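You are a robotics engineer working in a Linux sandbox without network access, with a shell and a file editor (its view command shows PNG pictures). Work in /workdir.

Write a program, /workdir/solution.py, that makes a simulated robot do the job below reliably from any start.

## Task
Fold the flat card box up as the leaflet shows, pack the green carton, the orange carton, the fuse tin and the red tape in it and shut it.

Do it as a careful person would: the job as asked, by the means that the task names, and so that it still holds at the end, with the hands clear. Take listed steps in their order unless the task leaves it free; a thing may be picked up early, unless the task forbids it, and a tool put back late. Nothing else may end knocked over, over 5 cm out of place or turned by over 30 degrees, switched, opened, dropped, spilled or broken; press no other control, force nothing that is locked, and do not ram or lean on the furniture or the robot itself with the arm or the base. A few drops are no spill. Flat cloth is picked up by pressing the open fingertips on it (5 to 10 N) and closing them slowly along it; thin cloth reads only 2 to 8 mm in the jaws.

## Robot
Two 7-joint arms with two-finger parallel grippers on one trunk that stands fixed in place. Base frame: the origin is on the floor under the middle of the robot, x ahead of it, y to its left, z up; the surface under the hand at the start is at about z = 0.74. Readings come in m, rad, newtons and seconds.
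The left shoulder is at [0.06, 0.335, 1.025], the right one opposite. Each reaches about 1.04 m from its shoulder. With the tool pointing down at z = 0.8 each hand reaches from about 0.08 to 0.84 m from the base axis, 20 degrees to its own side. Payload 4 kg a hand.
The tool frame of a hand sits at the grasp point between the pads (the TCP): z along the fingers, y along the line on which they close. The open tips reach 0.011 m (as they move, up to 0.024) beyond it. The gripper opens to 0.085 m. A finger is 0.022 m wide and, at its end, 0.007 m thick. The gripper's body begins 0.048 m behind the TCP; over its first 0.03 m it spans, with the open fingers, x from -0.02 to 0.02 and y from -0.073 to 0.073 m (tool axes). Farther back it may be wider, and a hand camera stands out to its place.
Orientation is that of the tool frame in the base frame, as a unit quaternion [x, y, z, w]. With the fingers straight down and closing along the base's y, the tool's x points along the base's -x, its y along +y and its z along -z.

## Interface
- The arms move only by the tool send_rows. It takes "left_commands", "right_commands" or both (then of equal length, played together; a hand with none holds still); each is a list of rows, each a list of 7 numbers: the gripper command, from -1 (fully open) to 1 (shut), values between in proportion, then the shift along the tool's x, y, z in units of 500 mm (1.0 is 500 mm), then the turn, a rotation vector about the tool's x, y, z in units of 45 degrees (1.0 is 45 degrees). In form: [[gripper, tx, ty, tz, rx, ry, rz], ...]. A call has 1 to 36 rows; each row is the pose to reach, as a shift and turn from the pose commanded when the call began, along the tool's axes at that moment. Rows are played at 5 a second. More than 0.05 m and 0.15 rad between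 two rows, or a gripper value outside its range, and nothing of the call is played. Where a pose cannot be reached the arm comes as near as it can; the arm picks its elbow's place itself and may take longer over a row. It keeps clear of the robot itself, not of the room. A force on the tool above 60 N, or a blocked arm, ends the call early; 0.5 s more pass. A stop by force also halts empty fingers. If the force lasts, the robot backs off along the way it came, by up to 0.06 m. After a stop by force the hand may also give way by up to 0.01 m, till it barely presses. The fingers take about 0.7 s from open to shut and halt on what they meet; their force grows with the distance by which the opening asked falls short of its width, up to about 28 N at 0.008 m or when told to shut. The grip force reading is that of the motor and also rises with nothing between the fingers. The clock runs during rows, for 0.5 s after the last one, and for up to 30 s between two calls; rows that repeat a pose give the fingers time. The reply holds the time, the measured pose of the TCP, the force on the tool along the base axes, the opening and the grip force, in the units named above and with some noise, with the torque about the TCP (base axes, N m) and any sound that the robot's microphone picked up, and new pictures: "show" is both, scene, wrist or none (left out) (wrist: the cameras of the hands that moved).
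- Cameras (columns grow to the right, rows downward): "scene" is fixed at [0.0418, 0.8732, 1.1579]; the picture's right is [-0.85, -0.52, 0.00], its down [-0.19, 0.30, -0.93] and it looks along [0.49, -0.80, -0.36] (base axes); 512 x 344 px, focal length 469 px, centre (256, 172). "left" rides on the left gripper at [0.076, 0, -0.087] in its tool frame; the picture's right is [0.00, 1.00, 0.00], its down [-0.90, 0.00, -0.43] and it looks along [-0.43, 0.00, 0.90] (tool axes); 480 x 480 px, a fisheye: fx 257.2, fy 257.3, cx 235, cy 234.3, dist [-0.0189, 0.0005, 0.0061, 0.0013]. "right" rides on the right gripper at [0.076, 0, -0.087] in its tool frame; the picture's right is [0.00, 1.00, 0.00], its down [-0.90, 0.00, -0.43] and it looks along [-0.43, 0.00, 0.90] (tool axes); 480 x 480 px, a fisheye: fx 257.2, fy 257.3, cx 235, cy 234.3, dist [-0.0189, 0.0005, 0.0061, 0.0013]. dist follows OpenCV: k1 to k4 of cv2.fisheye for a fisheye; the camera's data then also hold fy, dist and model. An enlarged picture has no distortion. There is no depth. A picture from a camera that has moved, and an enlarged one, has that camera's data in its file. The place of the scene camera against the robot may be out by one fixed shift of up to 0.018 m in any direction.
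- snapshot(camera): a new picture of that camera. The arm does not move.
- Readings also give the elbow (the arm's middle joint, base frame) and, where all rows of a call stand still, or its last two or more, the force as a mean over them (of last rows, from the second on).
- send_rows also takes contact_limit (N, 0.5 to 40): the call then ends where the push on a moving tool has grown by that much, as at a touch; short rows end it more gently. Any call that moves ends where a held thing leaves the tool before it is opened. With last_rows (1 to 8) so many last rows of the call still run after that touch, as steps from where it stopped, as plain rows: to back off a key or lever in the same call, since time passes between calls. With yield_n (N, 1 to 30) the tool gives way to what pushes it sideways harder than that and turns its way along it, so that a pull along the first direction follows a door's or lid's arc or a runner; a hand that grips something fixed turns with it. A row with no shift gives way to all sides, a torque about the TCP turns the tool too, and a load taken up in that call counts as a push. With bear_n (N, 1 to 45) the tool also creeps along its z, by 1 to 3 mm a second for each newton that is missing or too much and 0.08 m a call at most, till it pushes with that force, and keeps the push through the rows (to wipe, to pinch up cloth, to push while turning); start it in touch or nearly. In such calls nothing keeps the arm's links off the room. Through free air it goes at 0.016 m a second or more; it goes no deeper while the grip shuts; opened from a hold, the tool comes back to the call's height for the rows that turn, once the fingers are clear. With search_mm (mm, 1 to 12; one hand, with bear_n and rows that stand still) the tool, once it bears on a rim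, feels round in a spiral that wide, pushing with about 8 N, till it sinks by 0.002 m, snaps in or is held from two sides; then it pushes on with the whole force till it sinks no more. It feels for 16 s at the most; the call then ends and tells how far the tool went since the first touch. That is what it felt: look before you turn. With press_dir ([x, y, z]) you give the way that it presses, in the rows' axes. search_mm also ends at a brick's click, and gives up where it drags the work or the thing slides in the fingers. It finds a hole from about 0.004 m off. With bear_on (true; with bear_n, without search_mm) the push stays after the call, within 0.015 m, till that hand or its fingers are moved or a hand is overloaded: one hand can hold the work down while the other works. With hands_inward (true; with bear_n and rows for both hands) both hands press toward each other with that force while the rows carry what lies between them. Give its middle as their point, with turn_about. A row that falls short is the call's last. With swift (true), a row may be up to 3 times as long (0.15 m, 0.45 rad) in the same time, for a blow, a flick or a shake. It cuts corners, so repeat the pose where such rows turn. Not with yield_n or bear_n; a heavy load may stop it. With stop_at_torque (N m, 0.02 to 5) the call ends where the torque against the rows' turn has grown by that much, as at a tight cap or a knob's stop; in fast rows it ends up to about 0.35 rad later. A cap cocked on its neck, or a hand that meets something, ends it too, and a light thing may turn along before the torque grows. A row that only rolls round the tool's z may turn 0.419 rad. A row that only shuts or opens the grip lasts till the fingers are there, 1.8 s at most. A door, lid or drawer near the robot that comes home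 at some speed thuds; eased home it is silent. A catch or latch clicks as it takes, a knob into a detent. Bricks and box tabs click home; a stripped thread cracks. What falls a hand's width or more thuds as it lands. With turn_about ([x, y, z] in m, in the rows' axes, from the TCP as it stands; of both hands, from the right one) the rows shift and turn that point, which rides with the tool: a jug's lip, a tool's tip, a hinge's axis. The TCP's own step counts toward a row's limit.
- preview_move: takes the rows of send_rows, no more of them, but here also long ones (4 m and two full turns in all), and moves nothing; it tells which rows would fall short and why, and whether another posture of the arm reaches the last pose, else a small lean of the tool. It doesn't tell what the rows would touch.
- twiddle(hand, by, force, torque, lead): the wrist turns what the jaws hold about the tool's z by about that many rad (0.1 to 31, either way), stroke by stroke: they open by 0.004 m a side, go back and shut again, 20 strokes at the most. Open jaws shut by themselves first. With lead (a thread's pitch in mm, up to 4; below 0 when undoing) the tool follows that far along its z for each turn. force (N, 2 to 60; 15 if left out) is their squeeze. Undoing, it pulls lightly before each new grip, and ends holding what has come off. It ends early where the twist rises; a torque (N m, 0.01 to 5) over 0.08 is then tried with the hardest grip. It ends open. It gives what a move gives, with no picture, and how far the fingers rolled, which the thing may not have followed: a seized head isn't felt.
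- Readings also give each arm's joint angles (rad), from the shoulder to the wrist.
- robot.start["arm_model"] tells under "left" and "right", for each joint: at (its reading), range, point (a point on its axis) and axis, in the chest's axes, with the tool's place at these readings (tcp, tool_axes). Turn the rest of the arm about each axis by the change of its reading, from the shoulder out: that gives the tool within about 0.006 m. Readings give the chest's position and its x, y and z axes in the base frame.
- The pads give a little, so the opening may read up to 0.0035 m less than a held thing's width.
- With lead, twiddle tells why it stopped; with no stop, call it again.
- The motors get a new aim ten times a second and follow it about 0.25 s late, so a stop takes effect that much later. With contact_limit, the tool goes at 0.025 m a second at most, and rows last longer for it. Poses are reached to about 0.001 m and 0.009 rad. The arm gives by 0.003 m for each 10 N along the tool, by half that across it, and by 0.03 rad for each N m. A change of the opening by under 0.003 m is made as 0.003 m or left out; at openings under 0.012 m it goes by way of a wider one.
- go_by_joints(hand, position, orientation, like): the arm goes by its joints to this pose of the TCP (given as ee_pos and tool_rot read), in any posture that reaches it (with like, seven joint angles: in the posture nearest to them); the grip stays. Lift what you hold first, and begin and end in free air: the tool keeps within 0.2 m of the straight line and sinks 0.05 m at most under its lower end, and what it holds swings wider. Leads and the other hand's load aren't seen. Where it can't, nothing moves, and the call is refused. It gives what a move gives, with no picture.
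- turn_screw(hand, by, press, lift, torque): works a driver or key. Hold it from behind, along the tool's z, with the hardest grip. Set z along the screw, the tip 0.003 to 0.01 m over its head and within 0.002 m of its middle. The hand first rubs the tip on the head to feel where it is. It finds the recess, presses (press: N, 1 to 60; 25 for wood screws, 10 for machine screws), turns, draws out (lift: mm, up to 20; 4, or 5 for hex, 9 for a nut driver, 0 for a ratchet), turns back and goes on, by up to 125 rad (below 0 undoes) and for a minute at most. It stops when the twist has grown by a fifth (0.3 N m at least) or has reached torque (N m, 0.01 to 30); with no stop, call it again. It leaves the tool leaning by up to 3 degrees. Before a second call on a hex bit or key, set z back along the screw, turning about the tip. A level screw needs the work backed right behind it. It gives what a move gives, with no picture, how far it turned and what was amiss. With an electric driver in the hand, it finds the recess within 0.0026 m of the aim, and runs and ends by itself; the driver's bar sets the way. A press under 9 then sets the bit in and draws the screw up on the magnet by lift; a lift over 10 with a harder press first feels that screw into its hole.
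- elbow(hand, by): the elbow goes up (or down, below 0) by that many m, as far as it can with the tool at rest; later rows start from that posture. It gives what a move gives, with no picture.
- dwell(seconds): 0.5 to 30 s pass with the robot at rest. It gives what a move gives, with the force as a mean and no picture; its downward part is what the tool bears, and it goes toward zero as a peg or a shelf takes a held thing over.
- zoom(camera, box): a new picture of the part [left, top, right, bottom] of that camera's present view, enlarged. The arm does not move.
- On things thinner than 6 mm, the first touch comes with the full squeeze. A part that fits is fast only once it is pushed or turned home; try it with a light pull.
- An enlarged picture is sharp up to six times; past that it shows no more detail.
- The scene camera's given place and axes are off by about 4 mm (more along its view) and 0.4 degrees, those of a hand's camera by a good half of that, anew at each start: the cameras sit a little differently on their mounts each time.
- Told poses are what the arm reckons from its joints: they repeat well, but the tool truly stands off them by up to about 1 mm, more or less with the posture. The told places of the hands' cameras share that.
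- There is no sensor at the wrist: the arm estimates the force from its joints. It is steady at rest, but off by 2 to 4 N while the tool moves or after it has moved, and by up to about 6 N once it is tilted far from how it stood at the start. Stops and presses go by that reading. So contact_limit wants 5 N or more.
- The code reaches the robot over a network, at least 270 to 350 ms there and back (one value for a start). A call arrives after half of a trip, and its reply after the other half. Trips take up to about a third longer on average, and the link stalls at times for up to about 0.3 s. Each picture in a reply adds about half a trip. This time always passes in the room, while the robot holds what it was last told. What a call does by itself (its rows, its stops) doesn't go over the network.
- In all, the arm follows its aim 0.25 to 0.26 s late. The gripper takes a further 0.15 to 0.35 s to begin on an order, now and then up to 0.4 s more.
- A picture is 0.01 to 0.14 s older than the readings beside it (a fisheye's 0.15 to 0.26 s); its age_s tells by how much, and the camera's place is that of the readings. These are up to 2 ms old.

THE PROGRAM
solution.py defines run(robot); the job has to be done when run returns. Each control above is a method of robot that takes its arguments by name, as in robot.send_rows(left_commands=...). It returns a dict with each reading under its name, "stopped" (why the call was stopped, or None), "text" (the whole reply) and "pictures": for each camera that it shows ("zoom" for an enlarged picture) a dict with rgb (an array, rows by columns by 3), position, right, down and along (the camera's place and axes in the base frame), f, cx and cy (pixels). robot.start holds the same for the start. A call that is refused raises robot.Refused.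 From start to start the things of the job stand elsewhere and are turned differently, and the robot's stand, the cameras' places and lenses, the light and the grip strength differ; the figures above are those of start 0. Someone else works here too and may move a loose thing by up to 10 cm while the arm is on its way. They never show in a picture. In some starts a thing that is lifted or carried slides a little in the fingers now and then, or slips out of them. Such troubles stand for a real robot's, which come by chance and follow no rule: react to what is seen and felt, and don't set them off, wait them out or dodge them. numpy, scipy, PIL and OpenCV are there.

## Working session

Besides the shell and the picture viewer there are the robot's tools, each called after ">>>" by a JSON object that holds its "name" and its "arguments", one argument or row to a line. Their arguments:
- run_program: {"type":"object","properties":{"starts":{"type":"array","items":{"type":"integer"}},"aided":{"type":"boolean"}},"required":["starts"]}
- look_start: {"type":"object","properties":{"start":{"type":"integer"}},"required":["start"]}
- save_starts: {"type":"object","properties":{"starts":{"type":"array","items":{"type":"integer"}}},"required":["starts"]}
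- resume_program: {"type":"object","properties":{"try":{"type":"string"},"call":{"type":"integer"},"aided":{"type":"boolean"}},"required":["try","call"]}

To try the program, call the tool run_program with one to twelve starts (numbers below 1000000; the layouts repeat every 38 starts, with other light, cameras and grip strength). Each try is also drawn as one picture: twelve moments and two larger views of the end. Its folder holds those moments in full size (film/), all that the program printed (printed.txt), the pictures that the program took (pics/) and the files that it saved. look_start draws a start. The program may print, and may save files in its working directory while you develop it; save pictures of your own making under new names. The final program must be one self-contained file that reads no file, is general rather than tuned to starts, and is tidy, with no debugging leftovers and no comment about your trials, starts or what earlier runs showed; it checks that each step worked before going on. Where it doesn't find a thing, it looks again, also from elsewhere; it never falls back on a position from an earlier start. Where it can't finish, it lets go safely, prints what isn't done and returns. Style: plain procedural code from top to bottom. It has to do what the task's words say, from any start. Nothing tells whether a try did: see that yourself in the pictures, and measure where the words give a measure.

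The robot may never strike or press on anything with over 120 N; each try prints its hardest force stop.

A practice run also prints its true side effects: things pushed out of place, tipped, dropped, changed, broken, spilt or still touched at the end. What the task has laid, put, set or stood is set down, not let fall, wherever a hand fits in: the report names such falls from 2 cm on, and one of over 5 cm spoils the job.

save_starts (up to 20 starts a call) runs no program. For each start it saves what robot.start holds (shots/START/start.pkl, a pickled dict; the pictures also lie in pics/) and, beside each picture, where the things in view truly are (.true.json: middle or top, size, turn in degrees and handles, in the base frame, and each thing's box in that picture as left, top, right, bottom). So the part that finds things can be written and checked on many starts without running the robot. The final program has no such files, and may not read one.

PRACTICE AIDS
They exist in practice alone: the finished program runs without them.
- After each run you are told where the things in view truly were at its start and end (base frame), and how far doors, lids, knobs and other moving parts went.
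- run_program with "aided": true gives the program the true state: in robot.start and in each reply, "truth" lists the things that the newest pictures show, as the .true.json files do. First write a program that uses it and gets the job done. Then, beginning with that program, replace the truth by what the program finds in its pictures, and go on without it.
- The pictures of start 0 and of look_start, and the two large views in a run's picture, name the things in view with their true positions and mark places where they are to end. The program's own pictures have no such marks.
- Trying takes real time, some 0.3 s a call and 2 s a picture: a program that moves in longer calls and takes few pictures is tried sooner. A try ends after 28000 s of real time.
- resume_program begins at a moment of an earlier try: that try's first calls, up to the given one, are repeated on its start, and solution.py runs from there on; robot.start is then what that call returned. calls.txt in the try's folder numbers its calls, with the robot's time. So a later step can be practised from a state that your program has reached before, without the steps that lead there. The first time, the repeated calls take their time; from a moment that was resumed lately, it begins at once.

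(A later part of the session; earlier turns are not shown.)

```bash
cd /workdir; cat src/d_motion.py
```

```text
# ---------------------------------------------------------------- motion

def measured(hand):
    return np.array(S.reply[hand + '_ee_pos']), Rotation.from_quat(S.reply[hand + '_tool_rot']).as_matrix()


def other(hand):
    return HANDS[hand == 'left']


def lean(toward, angle, camera_way):
    """Tool axes with the fingers down, the wrist leant toward a level direction and the camera on one side."""
    z = -rising(unit(toward), 90 - angle)
    x = unit(camera_way - z * (camera_way @ z))
    return np.column_stack([x, np.cross(z, x), z])


def jaw_way(axes, toward):
    """The line on which the jaws close, pointing roughly this way."""
    return axes[:, 1] * np.sign(axes[:, 1] @ toward)


def pose(point, axes, opening=0., squeeze=False):
    """The hand's aim (TCP, axes, grip) that has the middle between the fingertips at a point."""
    beyond = np.sqrt(0.0575 ** 2 - (opening / 2 - 0.0055) ** 2) - 0.0332
    return point - axes[:, 2] * beyond, axes, 1. if squeeze else 1 - 2 * opening / STROKE


def shifted(aim, by):
    return (aim[0] + by, *aim[1:])


def within_reach(hand, point, axes):
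    """These tool axes, leant toward or away from the shoulder as far as it takes to reach a point."""
    for _ in range(25):
        span = point - axes[:, 2] * WRIST - SHOULDER[hand]
        too_far = np.linalg.norm(span) - np.clip(np.linalg.norm(span), *REACH)
        axes = turn(np.cross(span, UP), np.sign(too_far)) @ axes
    return axes


def blend(a, b, share):
    swing = Rotation.from_matrix(a[1].T @ b[1]).as_rotvec()
    return a[0] + (b[0] - a[0]) * share, a[1] @ Rotation.from_rotvec(swing * share).as_matrix(), b[2]


def row_for(start, aim):
    swing = Rotation.from_matrix(start[1].T @ aim[1]).as_rotvec()
    return [float(v) for v in (aim[2], *(aim[0] - start[0]) @ start[1] / 0.5, *swing / (np.pi / 4))]


def move_hands(paths, step=0.04, swing=0.13, rest=0, carrying=False, **options):
    """Moves hands through lists of aims of equal length. Tells whether a touch ended the move."""
    rows, S.last_hand = [{hand: S.aim[hand] for hand in paths}], list(paths)[-1]
    for aims in zip(*paths.values()):
        start, aims = rows[-1], dict(zip(paths, aims))
        count = max(max(np.linalg.norm(aim[0] - start[hand][0]) / step,
                        Rotation.from_matrix(start[hand][1].T @ aim[1]).magnitude() / swing)
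                    for hand, aim in aims.items())
        rows += [{hand: blend(start[hand], aim, share) for hand, aim in aims.items()}
                 for share in np.linspace(0, 1, int(count) + 2)[1:]]
    rows = rows[1:] + rows[-1:] * rest
    while rows:
        commands = {hand + '_commands': [row_for(S.aim[hand], row[hand]) for row in rows[:36]] for hand in paths}
        S.reply = S.robot.send_rows(**commands, **options)
        stopped, text = S.reply['stopped'] or '', S.reply['text']
        at_row = re.search(r'row (\d+)', stopped)
        played = min(int(at_row.group(1)) if at_row else 36, len(rows))
        S.aim.update(rows[played - 1])
        rows, S.clicked = rows[played:], S.clicked or 'click' in text
        shortfalls = [float(gap) for gap in re.findall(r'short by ([\d.]+) m', text)]
        if stopped or shortfalls or 'bear_n' in options:
            for hand in paths:
                settle(hand)
        require(max(shortfalls, default=0) < 0.015, 'a pose is out of reach')
        if 'left the tool' in stopped:
            if carrying:
                raise Failed('the thing slipped out of the fingers')
        elif stopped:
            if 'contact_limit' in options:
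                return True
            raise Failed(stopped)
    return False


def move(hand, *aims, **options):
    return move_hands({hand: aims}, **options)


def press(hand, newtons, rows, aside=0., **options):
    """Presses straight down from where the hand is."""
    aim = shifted(S.aim[hand], aside)
    move(hand, aim, rest=rows, bear_n=newtons, press_dir=list(-UP @ aim[1]), **options)


def settle(hand):
    """In free air: takes the hand's measured pose as the one that its next rows start from."""
    S.aim[hand] = (*measured(hand), S.aim[hand][2])


def rise(hand, height, **options):
    gap = TABLE + height - S.aim[hand][0][2]
    if gap > 0.003:
        move(hand, shifted(S.aim[hand], UP * gap), rest=1, **options)
        settle(hand)


def heading(way):
    return np.degrees(np.arctan2(way[1], way[0]))


def roll_to(hand, aim):
    """The turn about the vertical that brings a hand to an aim and leaves its last joint far from its stops."""
    def twist(point, axes, grip):
        return heading(axes[:, 0]) - heading(point - axes[:, 2] * WRIST - SHOULDER[hand])

    joint = -OWN_SIDE[hand][1] * np.degrees(S.reply[hand + '_joint angles'][6])
    turns = np.round((joint + twist(*aim) - twist(*S.aim[hand])) / 360)
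    return heading(aim[1][:, 0]) - heading(S.aim[hand][1][:, 0]) - 360 * turns


def lid_gape():
    return 180 - S.box['back wall'] - S.box['lid']


def lid_slopes():
    """Whether the back wall has been folded and has sprung back, so that the lid or the tray is in the air."""
    return 120 <= lid_gape() < 165


def travel(goals, height=0.13, **options):
    """Takes hands up, then across to above their goals, rolling the way that their wrists allow."""
    paths = {}
    if S.box and 20 < lid_gape() < 120:
        height = max(height, OVER_LID)
    elif S.box and lid_slopes() and len(goals) == 2:
        height = max(height, OVER_SLOPE)
    for hand, (point, axes, grip) in goals.items():
        rise(hand, height, **options)
        roll = roll_to(hand, (point, axes, grip))
        above = np.array([*point[:2], max(point[2], TABLE + height)])
        ways = [(blend(S.aim[hand], (above, turn(UP, -roll) @ axes, grip), share), share)
                for share in (0.25, 0.5, 0.75, 1)]
        paths[hand] = [(aim[0], turn(UP, roll * share) @ aim[1], grip) for aim, share in ways]
    move_hands(paths, rest=1, **options)
    for hand in goals:
        settle(hand)


def set_jaws(hand, opening):
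    move(hand, (*S.aim[hand][:2], 1 - 2 * opening / STROKE), rest=4)


def tuck_elbow():
    """Swings the right elbow inward, since the room's wall is close on that side. The hand must be in free air."""
    joints = S.reply['right_joint angles']
    if joints[2] < 0.3:
        try:
            S.reply = S.robot.go_by_joints(
                hand='right', position=S.reply['right_ee_pos'], orientation=S.reply['right_tool_rot'],
                like=[1., 0.6, 0.9, 1.5, -0.4, 1.3, joints[6]])
        except S.robot.Refused:
            S.reply = S.robot.elbow(hand='right', by=0.2)
        settle('right')


def overhead(hand, spot, roll=None):
    """The aim from which a hand's camera looks down on the table under a spot."""
    way = OWN_SIDE[hand] if roll is None else level(roll)
    point = spot - way * 0.035
    return pose(point, within_reach(hand, point, lean(way, 0, way)), STROKE)


def parked(hand, y):
    """Where a hand waits while the other works at this y."""
    y = max(y + OWN_SIDE[hand][1] * 0.33, min(-0.3, y - 0.27))
    return pose(np.array([0.45, y, TABLE + 0.24]), lean(OWN_SIDE[hand], 5, OWN_SIDE[hand]), STROKE)


def hover(hand, spot, roll=None, height=0.13):
    """Takes a hand's camera over a spot; the other hand goes out of the way."""
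    y = S.box['y'] if S.box else spot[1]
    travel({other(hand): parked(other(hand), y), hand: overhead(hand, spot, roll)}, height)
    tuck_elbow()


# ---------------------------------------------------------------- looking

def take_view(hand):
    return make_view(hand, S.robot.snapshot(camera=hand)['pictures'][hand])


def find_blank(views):
    """Whether these pictures show the flat blank anywhere on the table."""
    box = refine(search({**FLAT, 'x': 0.5, 'y': 0.08, 'yaw': 0, 'on lid': 0}, views, 0.26), views)
    found = max(support(box, view) for view in views) > 0.5
    S.box = box if found else None
    return found


def calibrate():
    """Looks at the blank with each camera turned four ways, to learn how the cameras sit on their mounts."""
    views = []
    for hand, y, order in (('left', max(S.box['y'], 0), 1), ('right', min(S.box['y'], 0.1), -1)):
        for roll, height in ((270, 0.2), (330, 0.12), (390, 0.2), (450, 0.12))[::order]:
            hover(hand, np.array([np.clip(S.box['x'], 0.42, 0.54), y, TABLE + height]), roll, 0.1)
            views.append(take_view(hand))
    S.box = refine(S.box, views, calibrate=True)
    return min(support(S.box, view) for view in views) > 0.6


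def survey():
    """Finds the blank and the goods."""
    for spot in (None, (0.48, 0.1), (0.45, 0.25), (0.5, -0.05)):
        S.box, S.mount_error = None, {hand: np.zeros(6) for hand in HANDS}
        if spot:
            hover('left', np.array([*spot, TABLE + 0.27]))
        views = [take_view('left')] if spot else [make_view(hand, S.robot.start['pictures'][hand]) for hand in HANDS]
        if find_blank(views) and calibrate():
            break
    else:
        raise Failed('the flat box is not to be seen')
    note_goods(make_view('right', S.robot.start['pictures']['right']))
    for name in GOODS:
        if name not in S.goods:
            find_good(name)
    S.goods_edge = max(good.foot[1] for good in S.goods.values()) + 0.07


def look_at_box(hand, panels=()):
    """Finds the box in a new picture, and how these panels are folded. Gives the picture, or None if it fails."""
    def best_fit(boxes):
        return max((fit_box(guess, view, panels) for guess in boxes), key=lambda fit: fit[1])

    view = take_view(hand)
    guesses = [{**S.box, 'on lid': rocked} for rocked in (0, 1)] if lid_slopes() else [S.box]
    box, sure = best_fit(guesses)
    if sure < 0.7:
        moved, sure_moved = best_fit(search(guess, [view], 0.2) for guess in guesses)
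        if sure_moved > max(sure + 0.1, 0.55):
            box, sure = moved, sure_moved
    if sure < 0.45:
        return None
    S.box = {**box, 'yaw': (box['yaw'] + 180) % 360 - 180}
    return view


def box_stayed(hand):
    """Takes a last look before a hand goes down, and tells whether the box is still where it was."""
    before = S.box
    require(look_at_box(hand), 'the box is not where it was')
    gap = np.hypot(S.box['x'] - before['x'], S.box['y'] - before['y']) + abs(S.box['yaw'] - before['yaw']) / 600
    gap += abs(S.box['on lid'] - before['on lid'])
    if gap < 0.01:
        S.box = {**before, 'x': (before['x'] + S.box['x']) / 2, 'y': (before['y'] + S.box['y']) / 2}
    return gap < 0.01


def inspect(hand, panels=(), y=0., height=0.13):
    """Looks at the box from above; from higher up and with the other camera if need be."""
    for hand, height in ((hand, height), (hand, 0.25), (other(hand), 0.25)):
        hover(hand, box_point(0, y, height + 0.02), height=min(height, 0.2))
        view = look_at_box(hand, panels)
        if view:
            return view
    raise Failed('the box is not to be seen')


def note_goods(view):
    """Notes the goods that a picture shows and gives their names. Faint ones count only where last seen."""
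    seen = {name: good for name, good in spot_goods(view).items() if good.score > CLEAR
            or name in S.goods and np.linalg.norm((good.foot - S.goods[name].foot)[:2]) < 0.015}
    S.goods.update(seen)
    return set(seen)


def find_good(name):
    """Looks for one of the goods from place after place until it shows clearly, and notes the best match."""
    y, matches = min(S.box['y'], 0.1), []
    for x, y, roll in ((0.45, y - 0.22, 360), (0.52, y - 0.03, 270), (0.4, -0.3, 420), (0.56, -0.25, 300),
                       (0.38, y, 330), (0.58, y, 390)):
        hover('right', np.array([x, y, TABLE + 0.2]), roll)
        matches += [good for key, good in spot_goods(take_view('right')).items() if key == name]
        if matches and matches[-1].score > CLEAR:
            break
    require(matches, f'the {name} is not to be seen')
    S.goods[name] = max(matches, key=lambda good: good.score)
```

```bash
cd /workdir; cat src/e_fold.py
```

```text
# ---------------------------------------------------------------- folding

def hold_down(holder, x, y, against=(0, 0)):
    """One hand presses the blank onto the table, braced against the push that the other will give.

    A lid that is in the air is brought down along its arc, which rocks the box onto it. Gives that arc, upward.
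    """
    side = OWN_SIDE[holder]
    axes, spot = lean(side, 25, side), box_point(x, y, CARD)
    waiting = pose(spot - side * 0.17 + UP * 0.13, lean(side, -5, -side), STROKE)
    travel({holder: pose(spot + UP * 0.11, axes), other(holder): waiting})
    require(box_stayed(holder), 'the box has moved')
    arc = [pose(box_point(x, 0.0815, CARD + 0.006) + rising(box_way(0, 1), angle) * (y - 0.0815), axes)
           for angle in range(0, int(S.box['back wall']) + 1, 4)]
    move(holder, *(arc[:1] if S.box['on lid'] else arc[::-1]))
    S.box['on lid'] = int(y > 0.0815)
    press(holder, 27, 7, bear_on=True)
    strain = (np.array(S.reply[holder + '_ft_force']) - 3 * box_way(*against)) * (1, 1, 0)
    press(holder, 27, 3, strain * 0.0006, bear_on=True)
    return arc


def pry_up(hand, hinge, way, length, camera_way, effort):
    """Bends a flat panel up by pushing on its edge with the pad of one open finger."""
    axes = lean(way, 5, camera_way)
    pad = jaw_way(axes, way) * STROKE / 2

    def at(out, up):
        return pose(hinge + way * out + UP * up - pad, axes, STROKE)

    def pad_place():
        point, now = measured(hand)
        return point + jaw_way(now, way) * STROKE / 2 + now[:, 2] * 0.011 - hinge

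    travel({hand: at(length + 0.009, 0.08)})
    move(hand, at(length + 0.009, 0.006), rest=1)
    move(hand, at(length + 0.009, -0.003), step=0.002, contact_limit=6)
    table = np.clip(pad_place()[2] - 0.0005, -0.002, 0.0003) - 0.0004 * effort
    move(hand, at(length - 0.007, table), step=0.003, rest=3)
    bite = 0.0085 + 0.002 * effort
    radius = pad_place() @ way - bite
    move(hand, *(at(radius * cos(a), table + (radius + 0.55 * bite) * sin(a)) for a in np.linspace(0, 55, 10)),
         step=0.004, rest=1)
    move(hand, at((length + 0.004) * cos(55), (length + 0.002) * sin(55)), at(length + 0.012, length * 0.9),
         step=0.006)
    move(hand, at(length + 0.012, 0.05), rest=1)


def fold_over(hand, hinge, way, length, camera_way, tilt, top, newtons):
    """Gets the shut fingers under a raised panel and folds it past where it is to stay, as card springs back."""
    outside = hinge + way * (length + 0.012)
    axes = within_reach(hand, outside + way * 0.007, lean(way, tilt, camera_way))
    back = jaw_way(axes, way)

    def at(point):
        return pose(point + back * 0.0065, axes)

    def on(angle):
        along, normal = rising(way, angle), rising(way, angle - 90)
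        point = hinge + (UP + normal) * CARD / 2 + along * length
        point += np.interp(angle, (110, 150), (0.011, 0.005)) * (axes[:, 2] if normal @ axes[:, 2] > 0 else -along)
        point += normal * 0.013 * max(0, -back @ normal)
        return at(np.array([*point[:2], max(point[2], TABLE + 0.005)]))

    move(hand, at(outside + UP * 0.06), rest=3)
    move(hand, at(outside + UP * 0.005), rest=1)
    move(hand, *map(on, np.linspace(18, top, 18)), step=0.01)
    if newtons:
        probe('top')
        press(hand, newtons, 20)
        probe('pressed')
        S.aim[hand] = shifted(S.aim[hand], -UP * newtons * 0.0004)
    else:
        # The fingers may have stuck high on the edge; a second sweep, begun clear of it, reaches the full angle.
        move(hand, *map(on, (*np.linspace(top, 25, 8), *np.linspace(25, top, 14))), step=0.01, rest=1)
        probe('swept')
    free = 0.55 * top - 8
    move(hand, *map(on, np.linspace(top, free, 6)), shifted(on(free), UP * 0.04), step=0.015)


def fold_panel(worker, name, along, tilt, top, newtons, effort):
    """Folds up a panel that lies at the rim of the blank, working `along` its crease from the box's middle."""
    _, (x, y), crease, outline = PANELS[name]
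    length = max(np.dot(outline, (x, y))) - crease
    mine = OWN_SIDE[worker][1]
    if x:
        arc = hold_down(other(worker), -0.02 * x, along - 0.045 * mine, (-x, 0))
        hinge, camera_way = box_point(x * crease, along), box_way(0, mine)
    else:
        arc = hold_down(other(worker), 0, crease - 0.1, (0, -y))
        hinge, camera_way = box_point(along, y * crease), box_way(1, 0)
    if S.box[name] < 30:
        pry_up(worker, hinge, box_way(x, y), length, camera_way, effort + 1)
    fold_over(worker, hinge, box_way(x, y), length, camera_way, tilt, top, newtons)
    if S.box['on lid']:
        # The box may rock back onto its floor by itself, so the lid is let up slowly.
        rise(worker, OVER_SLOPE)
        move(other(worker), *arc, step=0.004)
        probe('eased')


def side_worker():
    """The hand that can best work on a side wall, as the blank lies."""
    return 'left' if S.box['yaw'] < 8 else 'right'


def fold_side(side, effort):
    """Leaflet step 2: a side wall up."""
    worker = side_worker()
    fold_panel(worker, side + ' side', 0.025 * OWN_SIDE[worker][1], 10, 155, 24 + 6 * effort, effort)


def side_stands(side):
    inspect(side_worker(), [side + ' side'])
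    return S.box[side + ' side'] > 82


def slide_box(hand, grasp, camera_way, route):
    """Pinches a standing wall at a point of the floor's rim and takes the box through places (x, y, yaw, on lid)."""
    def at(height, opening):
        rotation, shift = panel_frames(S.box)['floor']
        way = np.array([*camera_way, 0])
        return pose(shift + rotation @ (*grasp, height - CARD / 2), rotation @ lean(way, 0, way), opening)

    travel({hand: at(0.1, 0.04), other(hand): parked(other(hand), S.box['y'])})
    require(box_stayed(hand), 'the box has moved')
    move(hand, at(0.07, 0.04), rest=1)
    require(not move(hand, at(0.018, 0.04), step=0.01, contact_limit=10), 'the fingers met the wall from above')
    move(hand, at(0.018, 0), rest=4)
    require(S.reply[hand + '_width'] > 0.0005, 'the fingers missed the wall')
    keys = 'x', 'y', 'yaw', 'on lid'
    path, here = [], [S.box[key] for key in keys]
    for place in route:
        for between in np.linspace(here, place, 2 + int(abs(place[2] - here[2]) / 5 + 8 * here[3]))[1:]:
            S.box.update(zip(keys, between))
            path.append(at(0.019, 0))
        here = place
    move(hand, *path, at(0.018, 0), step=0.015, swing=0.06, rest=1)
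    set_jaws(hand, 0.04)
    inspect(hand)


def set_on_floor(effort=0):
    """Rocks a box that lies on its lid back onto its floor, by the front wall."""
    if S.box['on lid']:
        slide_box('left', (0, -0.0785), (1, 0), [(S.box['x'], S.box['y'], S.box['yaw'], 0)])
    require(not S.box['on lid'], 'the box still lies on its lid')


def place_box():
    """Once a wall stands to hold it by, keeps the box where both hands reach it, its front toward the goods.

    With its front wall up it goes nearer to the goods, which makes room for the work on its lid.
    """
    def is_there():
        return np.hypot(S.box['x'] - WORK_X, S.box['y'] - y) < 0.02 and abs(S.box['yaw']) < 6

    standing = [side for side in SIDES if S.box[side + ' side'] > 75]
    front_up = S.box['front wall'] > 80
    y = max(S.goods_edge + 0.135, 0.04) if front_up else np.clip(S.goods_edge + 0.215, 0.09, 0.15)
    if not standing or lid_gape() < 65 or is_there():
        return
    if front_up:
        set_on_floor()
        slide_box('right', (0, -0.0785), (1, 0), [(WORK_X, y, 0, 0)])
    else:
        hand, turning = side_worker(), (min(S.box['x'] - 0.02, WORK_X), max(y, S.box['y'] - 0.04))
        slide_box(hand, (SIDES[standing[0]] * 0.0965, 0), (0, OWN_SIDE[hand][1]),
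                  [(*turning, S.box['yaw'], 0), (*turning, 0, 0), (WORK_X, y, 0, 0)])
    require(is_there(), 'the box is not where the hands can work on it')


def push_ear(hand, side, end, top):
    """Sweeps the shut fingers round a corner of the box, folding the ear there in.

    Only the fingertips touch at the end, low down, so that the side wall is not bent outward.
    """
    x, y, ear = SIDES[side], ENDS[end], S.box[f'{side} {end} ear']
    first = ear - 30 if ear > 60 else -70
    outside = within_reach(hand, box_point(x * 0.15, y * 0.11), lean(box_way(0, y), 5, box_way(0, y)))

    def on(angle):
        share = np.clip((angle - 60) / 80, 0, 1)
        axes = blend((0, outside), (0, lean(box_way(-3 * x, y), 15, box_way(0, y)), 0), share)[1]
        normal = box_way(x * cos(angle), y * sin(angle))
        clearance = abs(normal @ axes[:, 0]) * 0.011 + abs(normal @ axes[:, 1]) * (0.01 - 0.003 * share) + CARD / 2
        touch = box_point(x * (0.0965 - 0.036 * sin(angle)), y * (0.0785 + 0.036 * cos(angle)), 0.009)
        return pose(touch + normal * clearance, axes)

    travel({hand: on(first)}, 0.11)
    move(hand, on(first))
    move(hand, *map(on, np.linspace(first, top, 22)), step=0.012, rest=1)
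    probe('ear')
    move(hand, *map(on, np.linspace(top, 70, 6)), shifted(on(70), UP * 0.06), step=0.02)


def fold_ears(end, top, enough, effort):
    """Leaflet step 3: the two ears at one end in, pushed to `top` so that they stay at `enough` degrees."""
    worker = 'left' if end == 'back' else 'right'
    hold_down(other(worker), 0, -0.028 * ENDS[end])
    for side in ('right', 'left'):
        if not effort or S.box[f'{side} {end} ear'] < enough + 3:
            push_ear(worker, side, end, top + 5 * effort)


def ears_in(end, top, enough):
    ears = [f'{side} {end} ear' for side in SIDES]
    inspect('left' if end == 'back' else 'right', ears)
    return min(S.box[ear] for ear in ears) >= enough


def crease_front(effort):
    """Rolls the inner wall over with the shut fingers, so that it keeps a bend at the top of the front wall."""
    hold_down('left', 0, 0.025, (0, 0.7))
    out, across = box_way(0, -1), box_way(1, 0)
    hinge = box_point(0, -0.0815)

    def at(point, tilt):
        axes = lean(out, tilt, across)
        return pose(np.array([*point[:2], max(point[2], TABLE + 0.006)]) + jaw_way(axes, out) * 0.0065, axes)

    def on(wall, roll, radius):
        return (hinge + UP * CARD / 2 + rising(out, wall) * 0.045 + rising(out, wall + max(roll - 20, 0)) * 0.006
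                + rising(out, wall + roll) * radius + rising(out, wall + roll - 90) * CARD / 2)

    if S.box['wall top'] < 20:
        pry_up('right', box_point(0, -0.1295), out, 0.0483, across, effort)
    move('right', at(hinge + out * 0.11 + UP * 0.06, 20), rest=3)
    move('right', at(hinge + out * 0.11, 20), rest=1)
    move('right', *(at(on(8 * t, 15 + 60 * t, 0.044) - rising(out, 70) * 0.009, 20) for t in np.linspace(0, 1, 8)),
         step=0.01)
    move('right', *(at(on(8, 80 + 55 * t, 0.031), 20 - 15 * t) for t in np.linspace(0, 1, 9)), step=0.006, rest=1)
    probe('roll')
    move('right', at(on(8, 100, 0.031), 10), at(on(8, 60, 0.033), 20), at(hinge + out * 0.085 + UP * 0.06, 20),
         step=0.012)


def front_creased():
    inspect('right', ['front wall'], -0.04)
    return S.box['wall top'] > 48


def jaws_at(inward, height, tilt, opening, squeeze=False):
    """The right hand astride the front wall, with the tip of its outer pad at this place from the wall's crease."""
    axes = lean(box_way(0, -1), tilt, box_way(1, 0))
    point = box_point(0, inward - 0.0815, height) + jaw_way(axes, box_way(0, 1)) * opening / 2
    return pose(point, axes, opening, squeeze)


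def astride(height, tilt, opening, squeeze=False):
    """As jaws_at, with the outer pad against the standing front wall."""
    return jaws_at(-CARD / 2 - (0.047 - height) * sin(-tilt), height, tilt, opening, squeeze)


def roll_front():
    """Raises the front wall with one finger while the other folds the inner wall down inside it.

    The wall is raised twice: first by its top corner, so that the fingertip then gets under its face.
    """
    def raising(angle, radius):
        return jaws_at(-radius * cos(angle), radius * sin(angle), 25 + angle / 3.6, STROKE)

    def following(angle, sink=0.):
        inward = 0.006 + 0.036 * sin(angle) + CARD / 2 * (1 + cos(angle))
        inner = 0.0463 - 0.036 * cos(angle) + CARD / 2 * sin(angle)
        outer = min(0.031, inner)
        return jaws_at(-CARD / 2, outer - sink, np.degrees(np.arctan2(inner - outer, inward)),
                       np.hypot(inward, inner - outer))

    rise('right', 0.12)
    move('right', jaws_at(-0.085, 0.1, 25, STROKE), rest=3)
    settle('right')
    require(not move('right', jaws_at(-0.08, 0.035, 25, STROKE), jaws_at(-0.065, 0.007, 25, STROKE), step=0.01,
                     contact_limit=12), 'the inner wall is in the way')
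    move('right', jaws_at(-0.048, 0.005, 25, STROKE), *(raising(a, 0.04) for a in np.linspace(20, 90, 8)), step=0.006)
    move('right', *(raising(a, 0.058) for a in (75, 55, 35, 15)), step=0.012, rest=1)
    probe('back')
    move('right', *(raising(a, 0.031) for a in np.linspace(30, 90, 7)), step=0.006, rest=1)
    probe('up')
    move('right', *(jaws_at(0, 0.031, 50, opening) for opening in np.linspace(STROKE, 0.05, 5)), rest=2)
    move('right', *map(following, np.linspace(125, 90, 6)))
    probe('d3')
    move('right', *(following(a, (90 - a) / 7000) for a in np.linspace(90, 55, 8)), rest=1)
    probe('d4')
    move('right', *(astride(0.022 - 0.014 * t, -7 * t, 0.038 - 0.008 * t) for t in np.linspace(0, 1, 8)), rest=1)
    probe('d5')
    move('right', astride(0.014, -7, 0.027, True), rest=4)
    probe('d6')


def pinch_front(effort):
    """Pinches the doubled wall and rocks it, which draws the inner wall's tabs into their slots."""
    for tilt, opening in ((0, 0.009), (-6, 0.011), (-14 - 2 * effort, 0.015)):
        move('right', astride(0.014, tilt, opening, True), swing=0.03, rest=2)
        probe('tilt%d' % tilt)
    move('right', astride(0.014, 0, 0.009, True), swing=0.05)
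    require(S.reply['right_width'] < 0.014, 'the inner wall did not go down')
    set_jaws('right', 0.03)


def seat_front():
    """Presses the top of the rolled front wall down, which drives the tabs home."""
    axes = lean(box_way(0, -1), 0, box_way(1, 0))
    rise('right', 0.11)
    move('right', pose(box_point(0, -0.0765, 0.08), axes), rest=3)
    move('right', pose(box_point(0, -0.0765, 0.054), axes))
    press('right', 22, 10)


def lock_front(effort):
    """Leaflet steps 4 and 5: the front wall up, rolled over the ears, and its tabs into the slots."""
    hold_down('left', 0, 0.025, (0, 0.7))
    if front_stands():
        move('right', jaws_at(-0.012, 0.09, 0, 0.036), rest=3)
        require(not move('right', jaws_at(-0.012, 0.014, 0, 0.036), step=0.01, contact_limit=10),
                'the fingers met the front wall from above')
    else:
        S.clicked = False
        roll_front()
    pinch_front(effort)
    seat_front()


def front_stands():
    return abs(S.box['front wall'] - 90) < 8 and S.box['wall top'] + S.box['inner wall'] > 170


def front_locked():
    inspect('right', ['front wall'])
    locked = front_stands() and S.clicked
    if locked:
        S.box.update(LOCKED)
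    return locked


def fold_back(effort):
    """Leaflet step 6: the back wall square to the floor. It is held flat, and the tray is turned up against it.

    The fingertips take the tray along by pushing on its front wall. The box is left lying on its lid.
    """
    def on_tray(angle, bite):
        axes, normal = lean(out, 35 - angle / 3, box_way(1, 0)), rising(out, angle)
        radius = 0.1645 - bite + angle / 45000 + 0.0065 * abs(normal @ axes[:, 1])
        return pose(hinge + normal * radius + rising(out, angle + 90) * 0.015, axes)

    hold_down('left', 0, 0.109, (0, 0.5))
    out, hinge, first = box_way(0, -1), box_point(0, 0.0815, CARD / 2), S.box['back wall']
    travel({'right': on_tray(first, -0.012)})
    move('right', on_tray(first, -0.012), rest=1)
    bite, S.box['back wall'] = 0.006 + 0.002 * effort, 32
    move('right', on_tray(first, bite), step=0.006, rest=1)
    move('right', *(on_tray(a, bite) for a in np.linspace(first, 88, 24)), rest=1)
    probe('up')
    move('right', *(on_tray(a, bite) for a in np.linspace(88, 32, 14)), on_tray(32, -0.03), step=0.015)
    probe('off')


def back_folded():
    inspect('left', ['back wall'], 0.1, 0.2)
    return S.box['back wall'] > 24


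def fold_wing(side, effort):
    """Leaflet step 7: a wing of the lid in."""
    fold_panel('left', side + ' lid wing', 0.215, 10, 160, 15 + 6 * effort, effort)


def wing_in(side):
    inspect('left', [side + ' lid wing'], 0.2)
    return S.box[side + ' lid wing'] > 88


def fold_flap(effort):
    """Leaflet step 7: the lid's flap, creased only lightly so that its spring will hold the lid shut."""
    fold_panel('left', 'lid flap', 0, 20, 103, 0, effort)


def flap_creased():
    inspect('left', ['lid flap'], 0.29)
    return S.box['lid flap'] > 44


def on_floor():
    inspect('right', ['back wall'], 0.05, 0.2)
    return not S.box['on lid']
```

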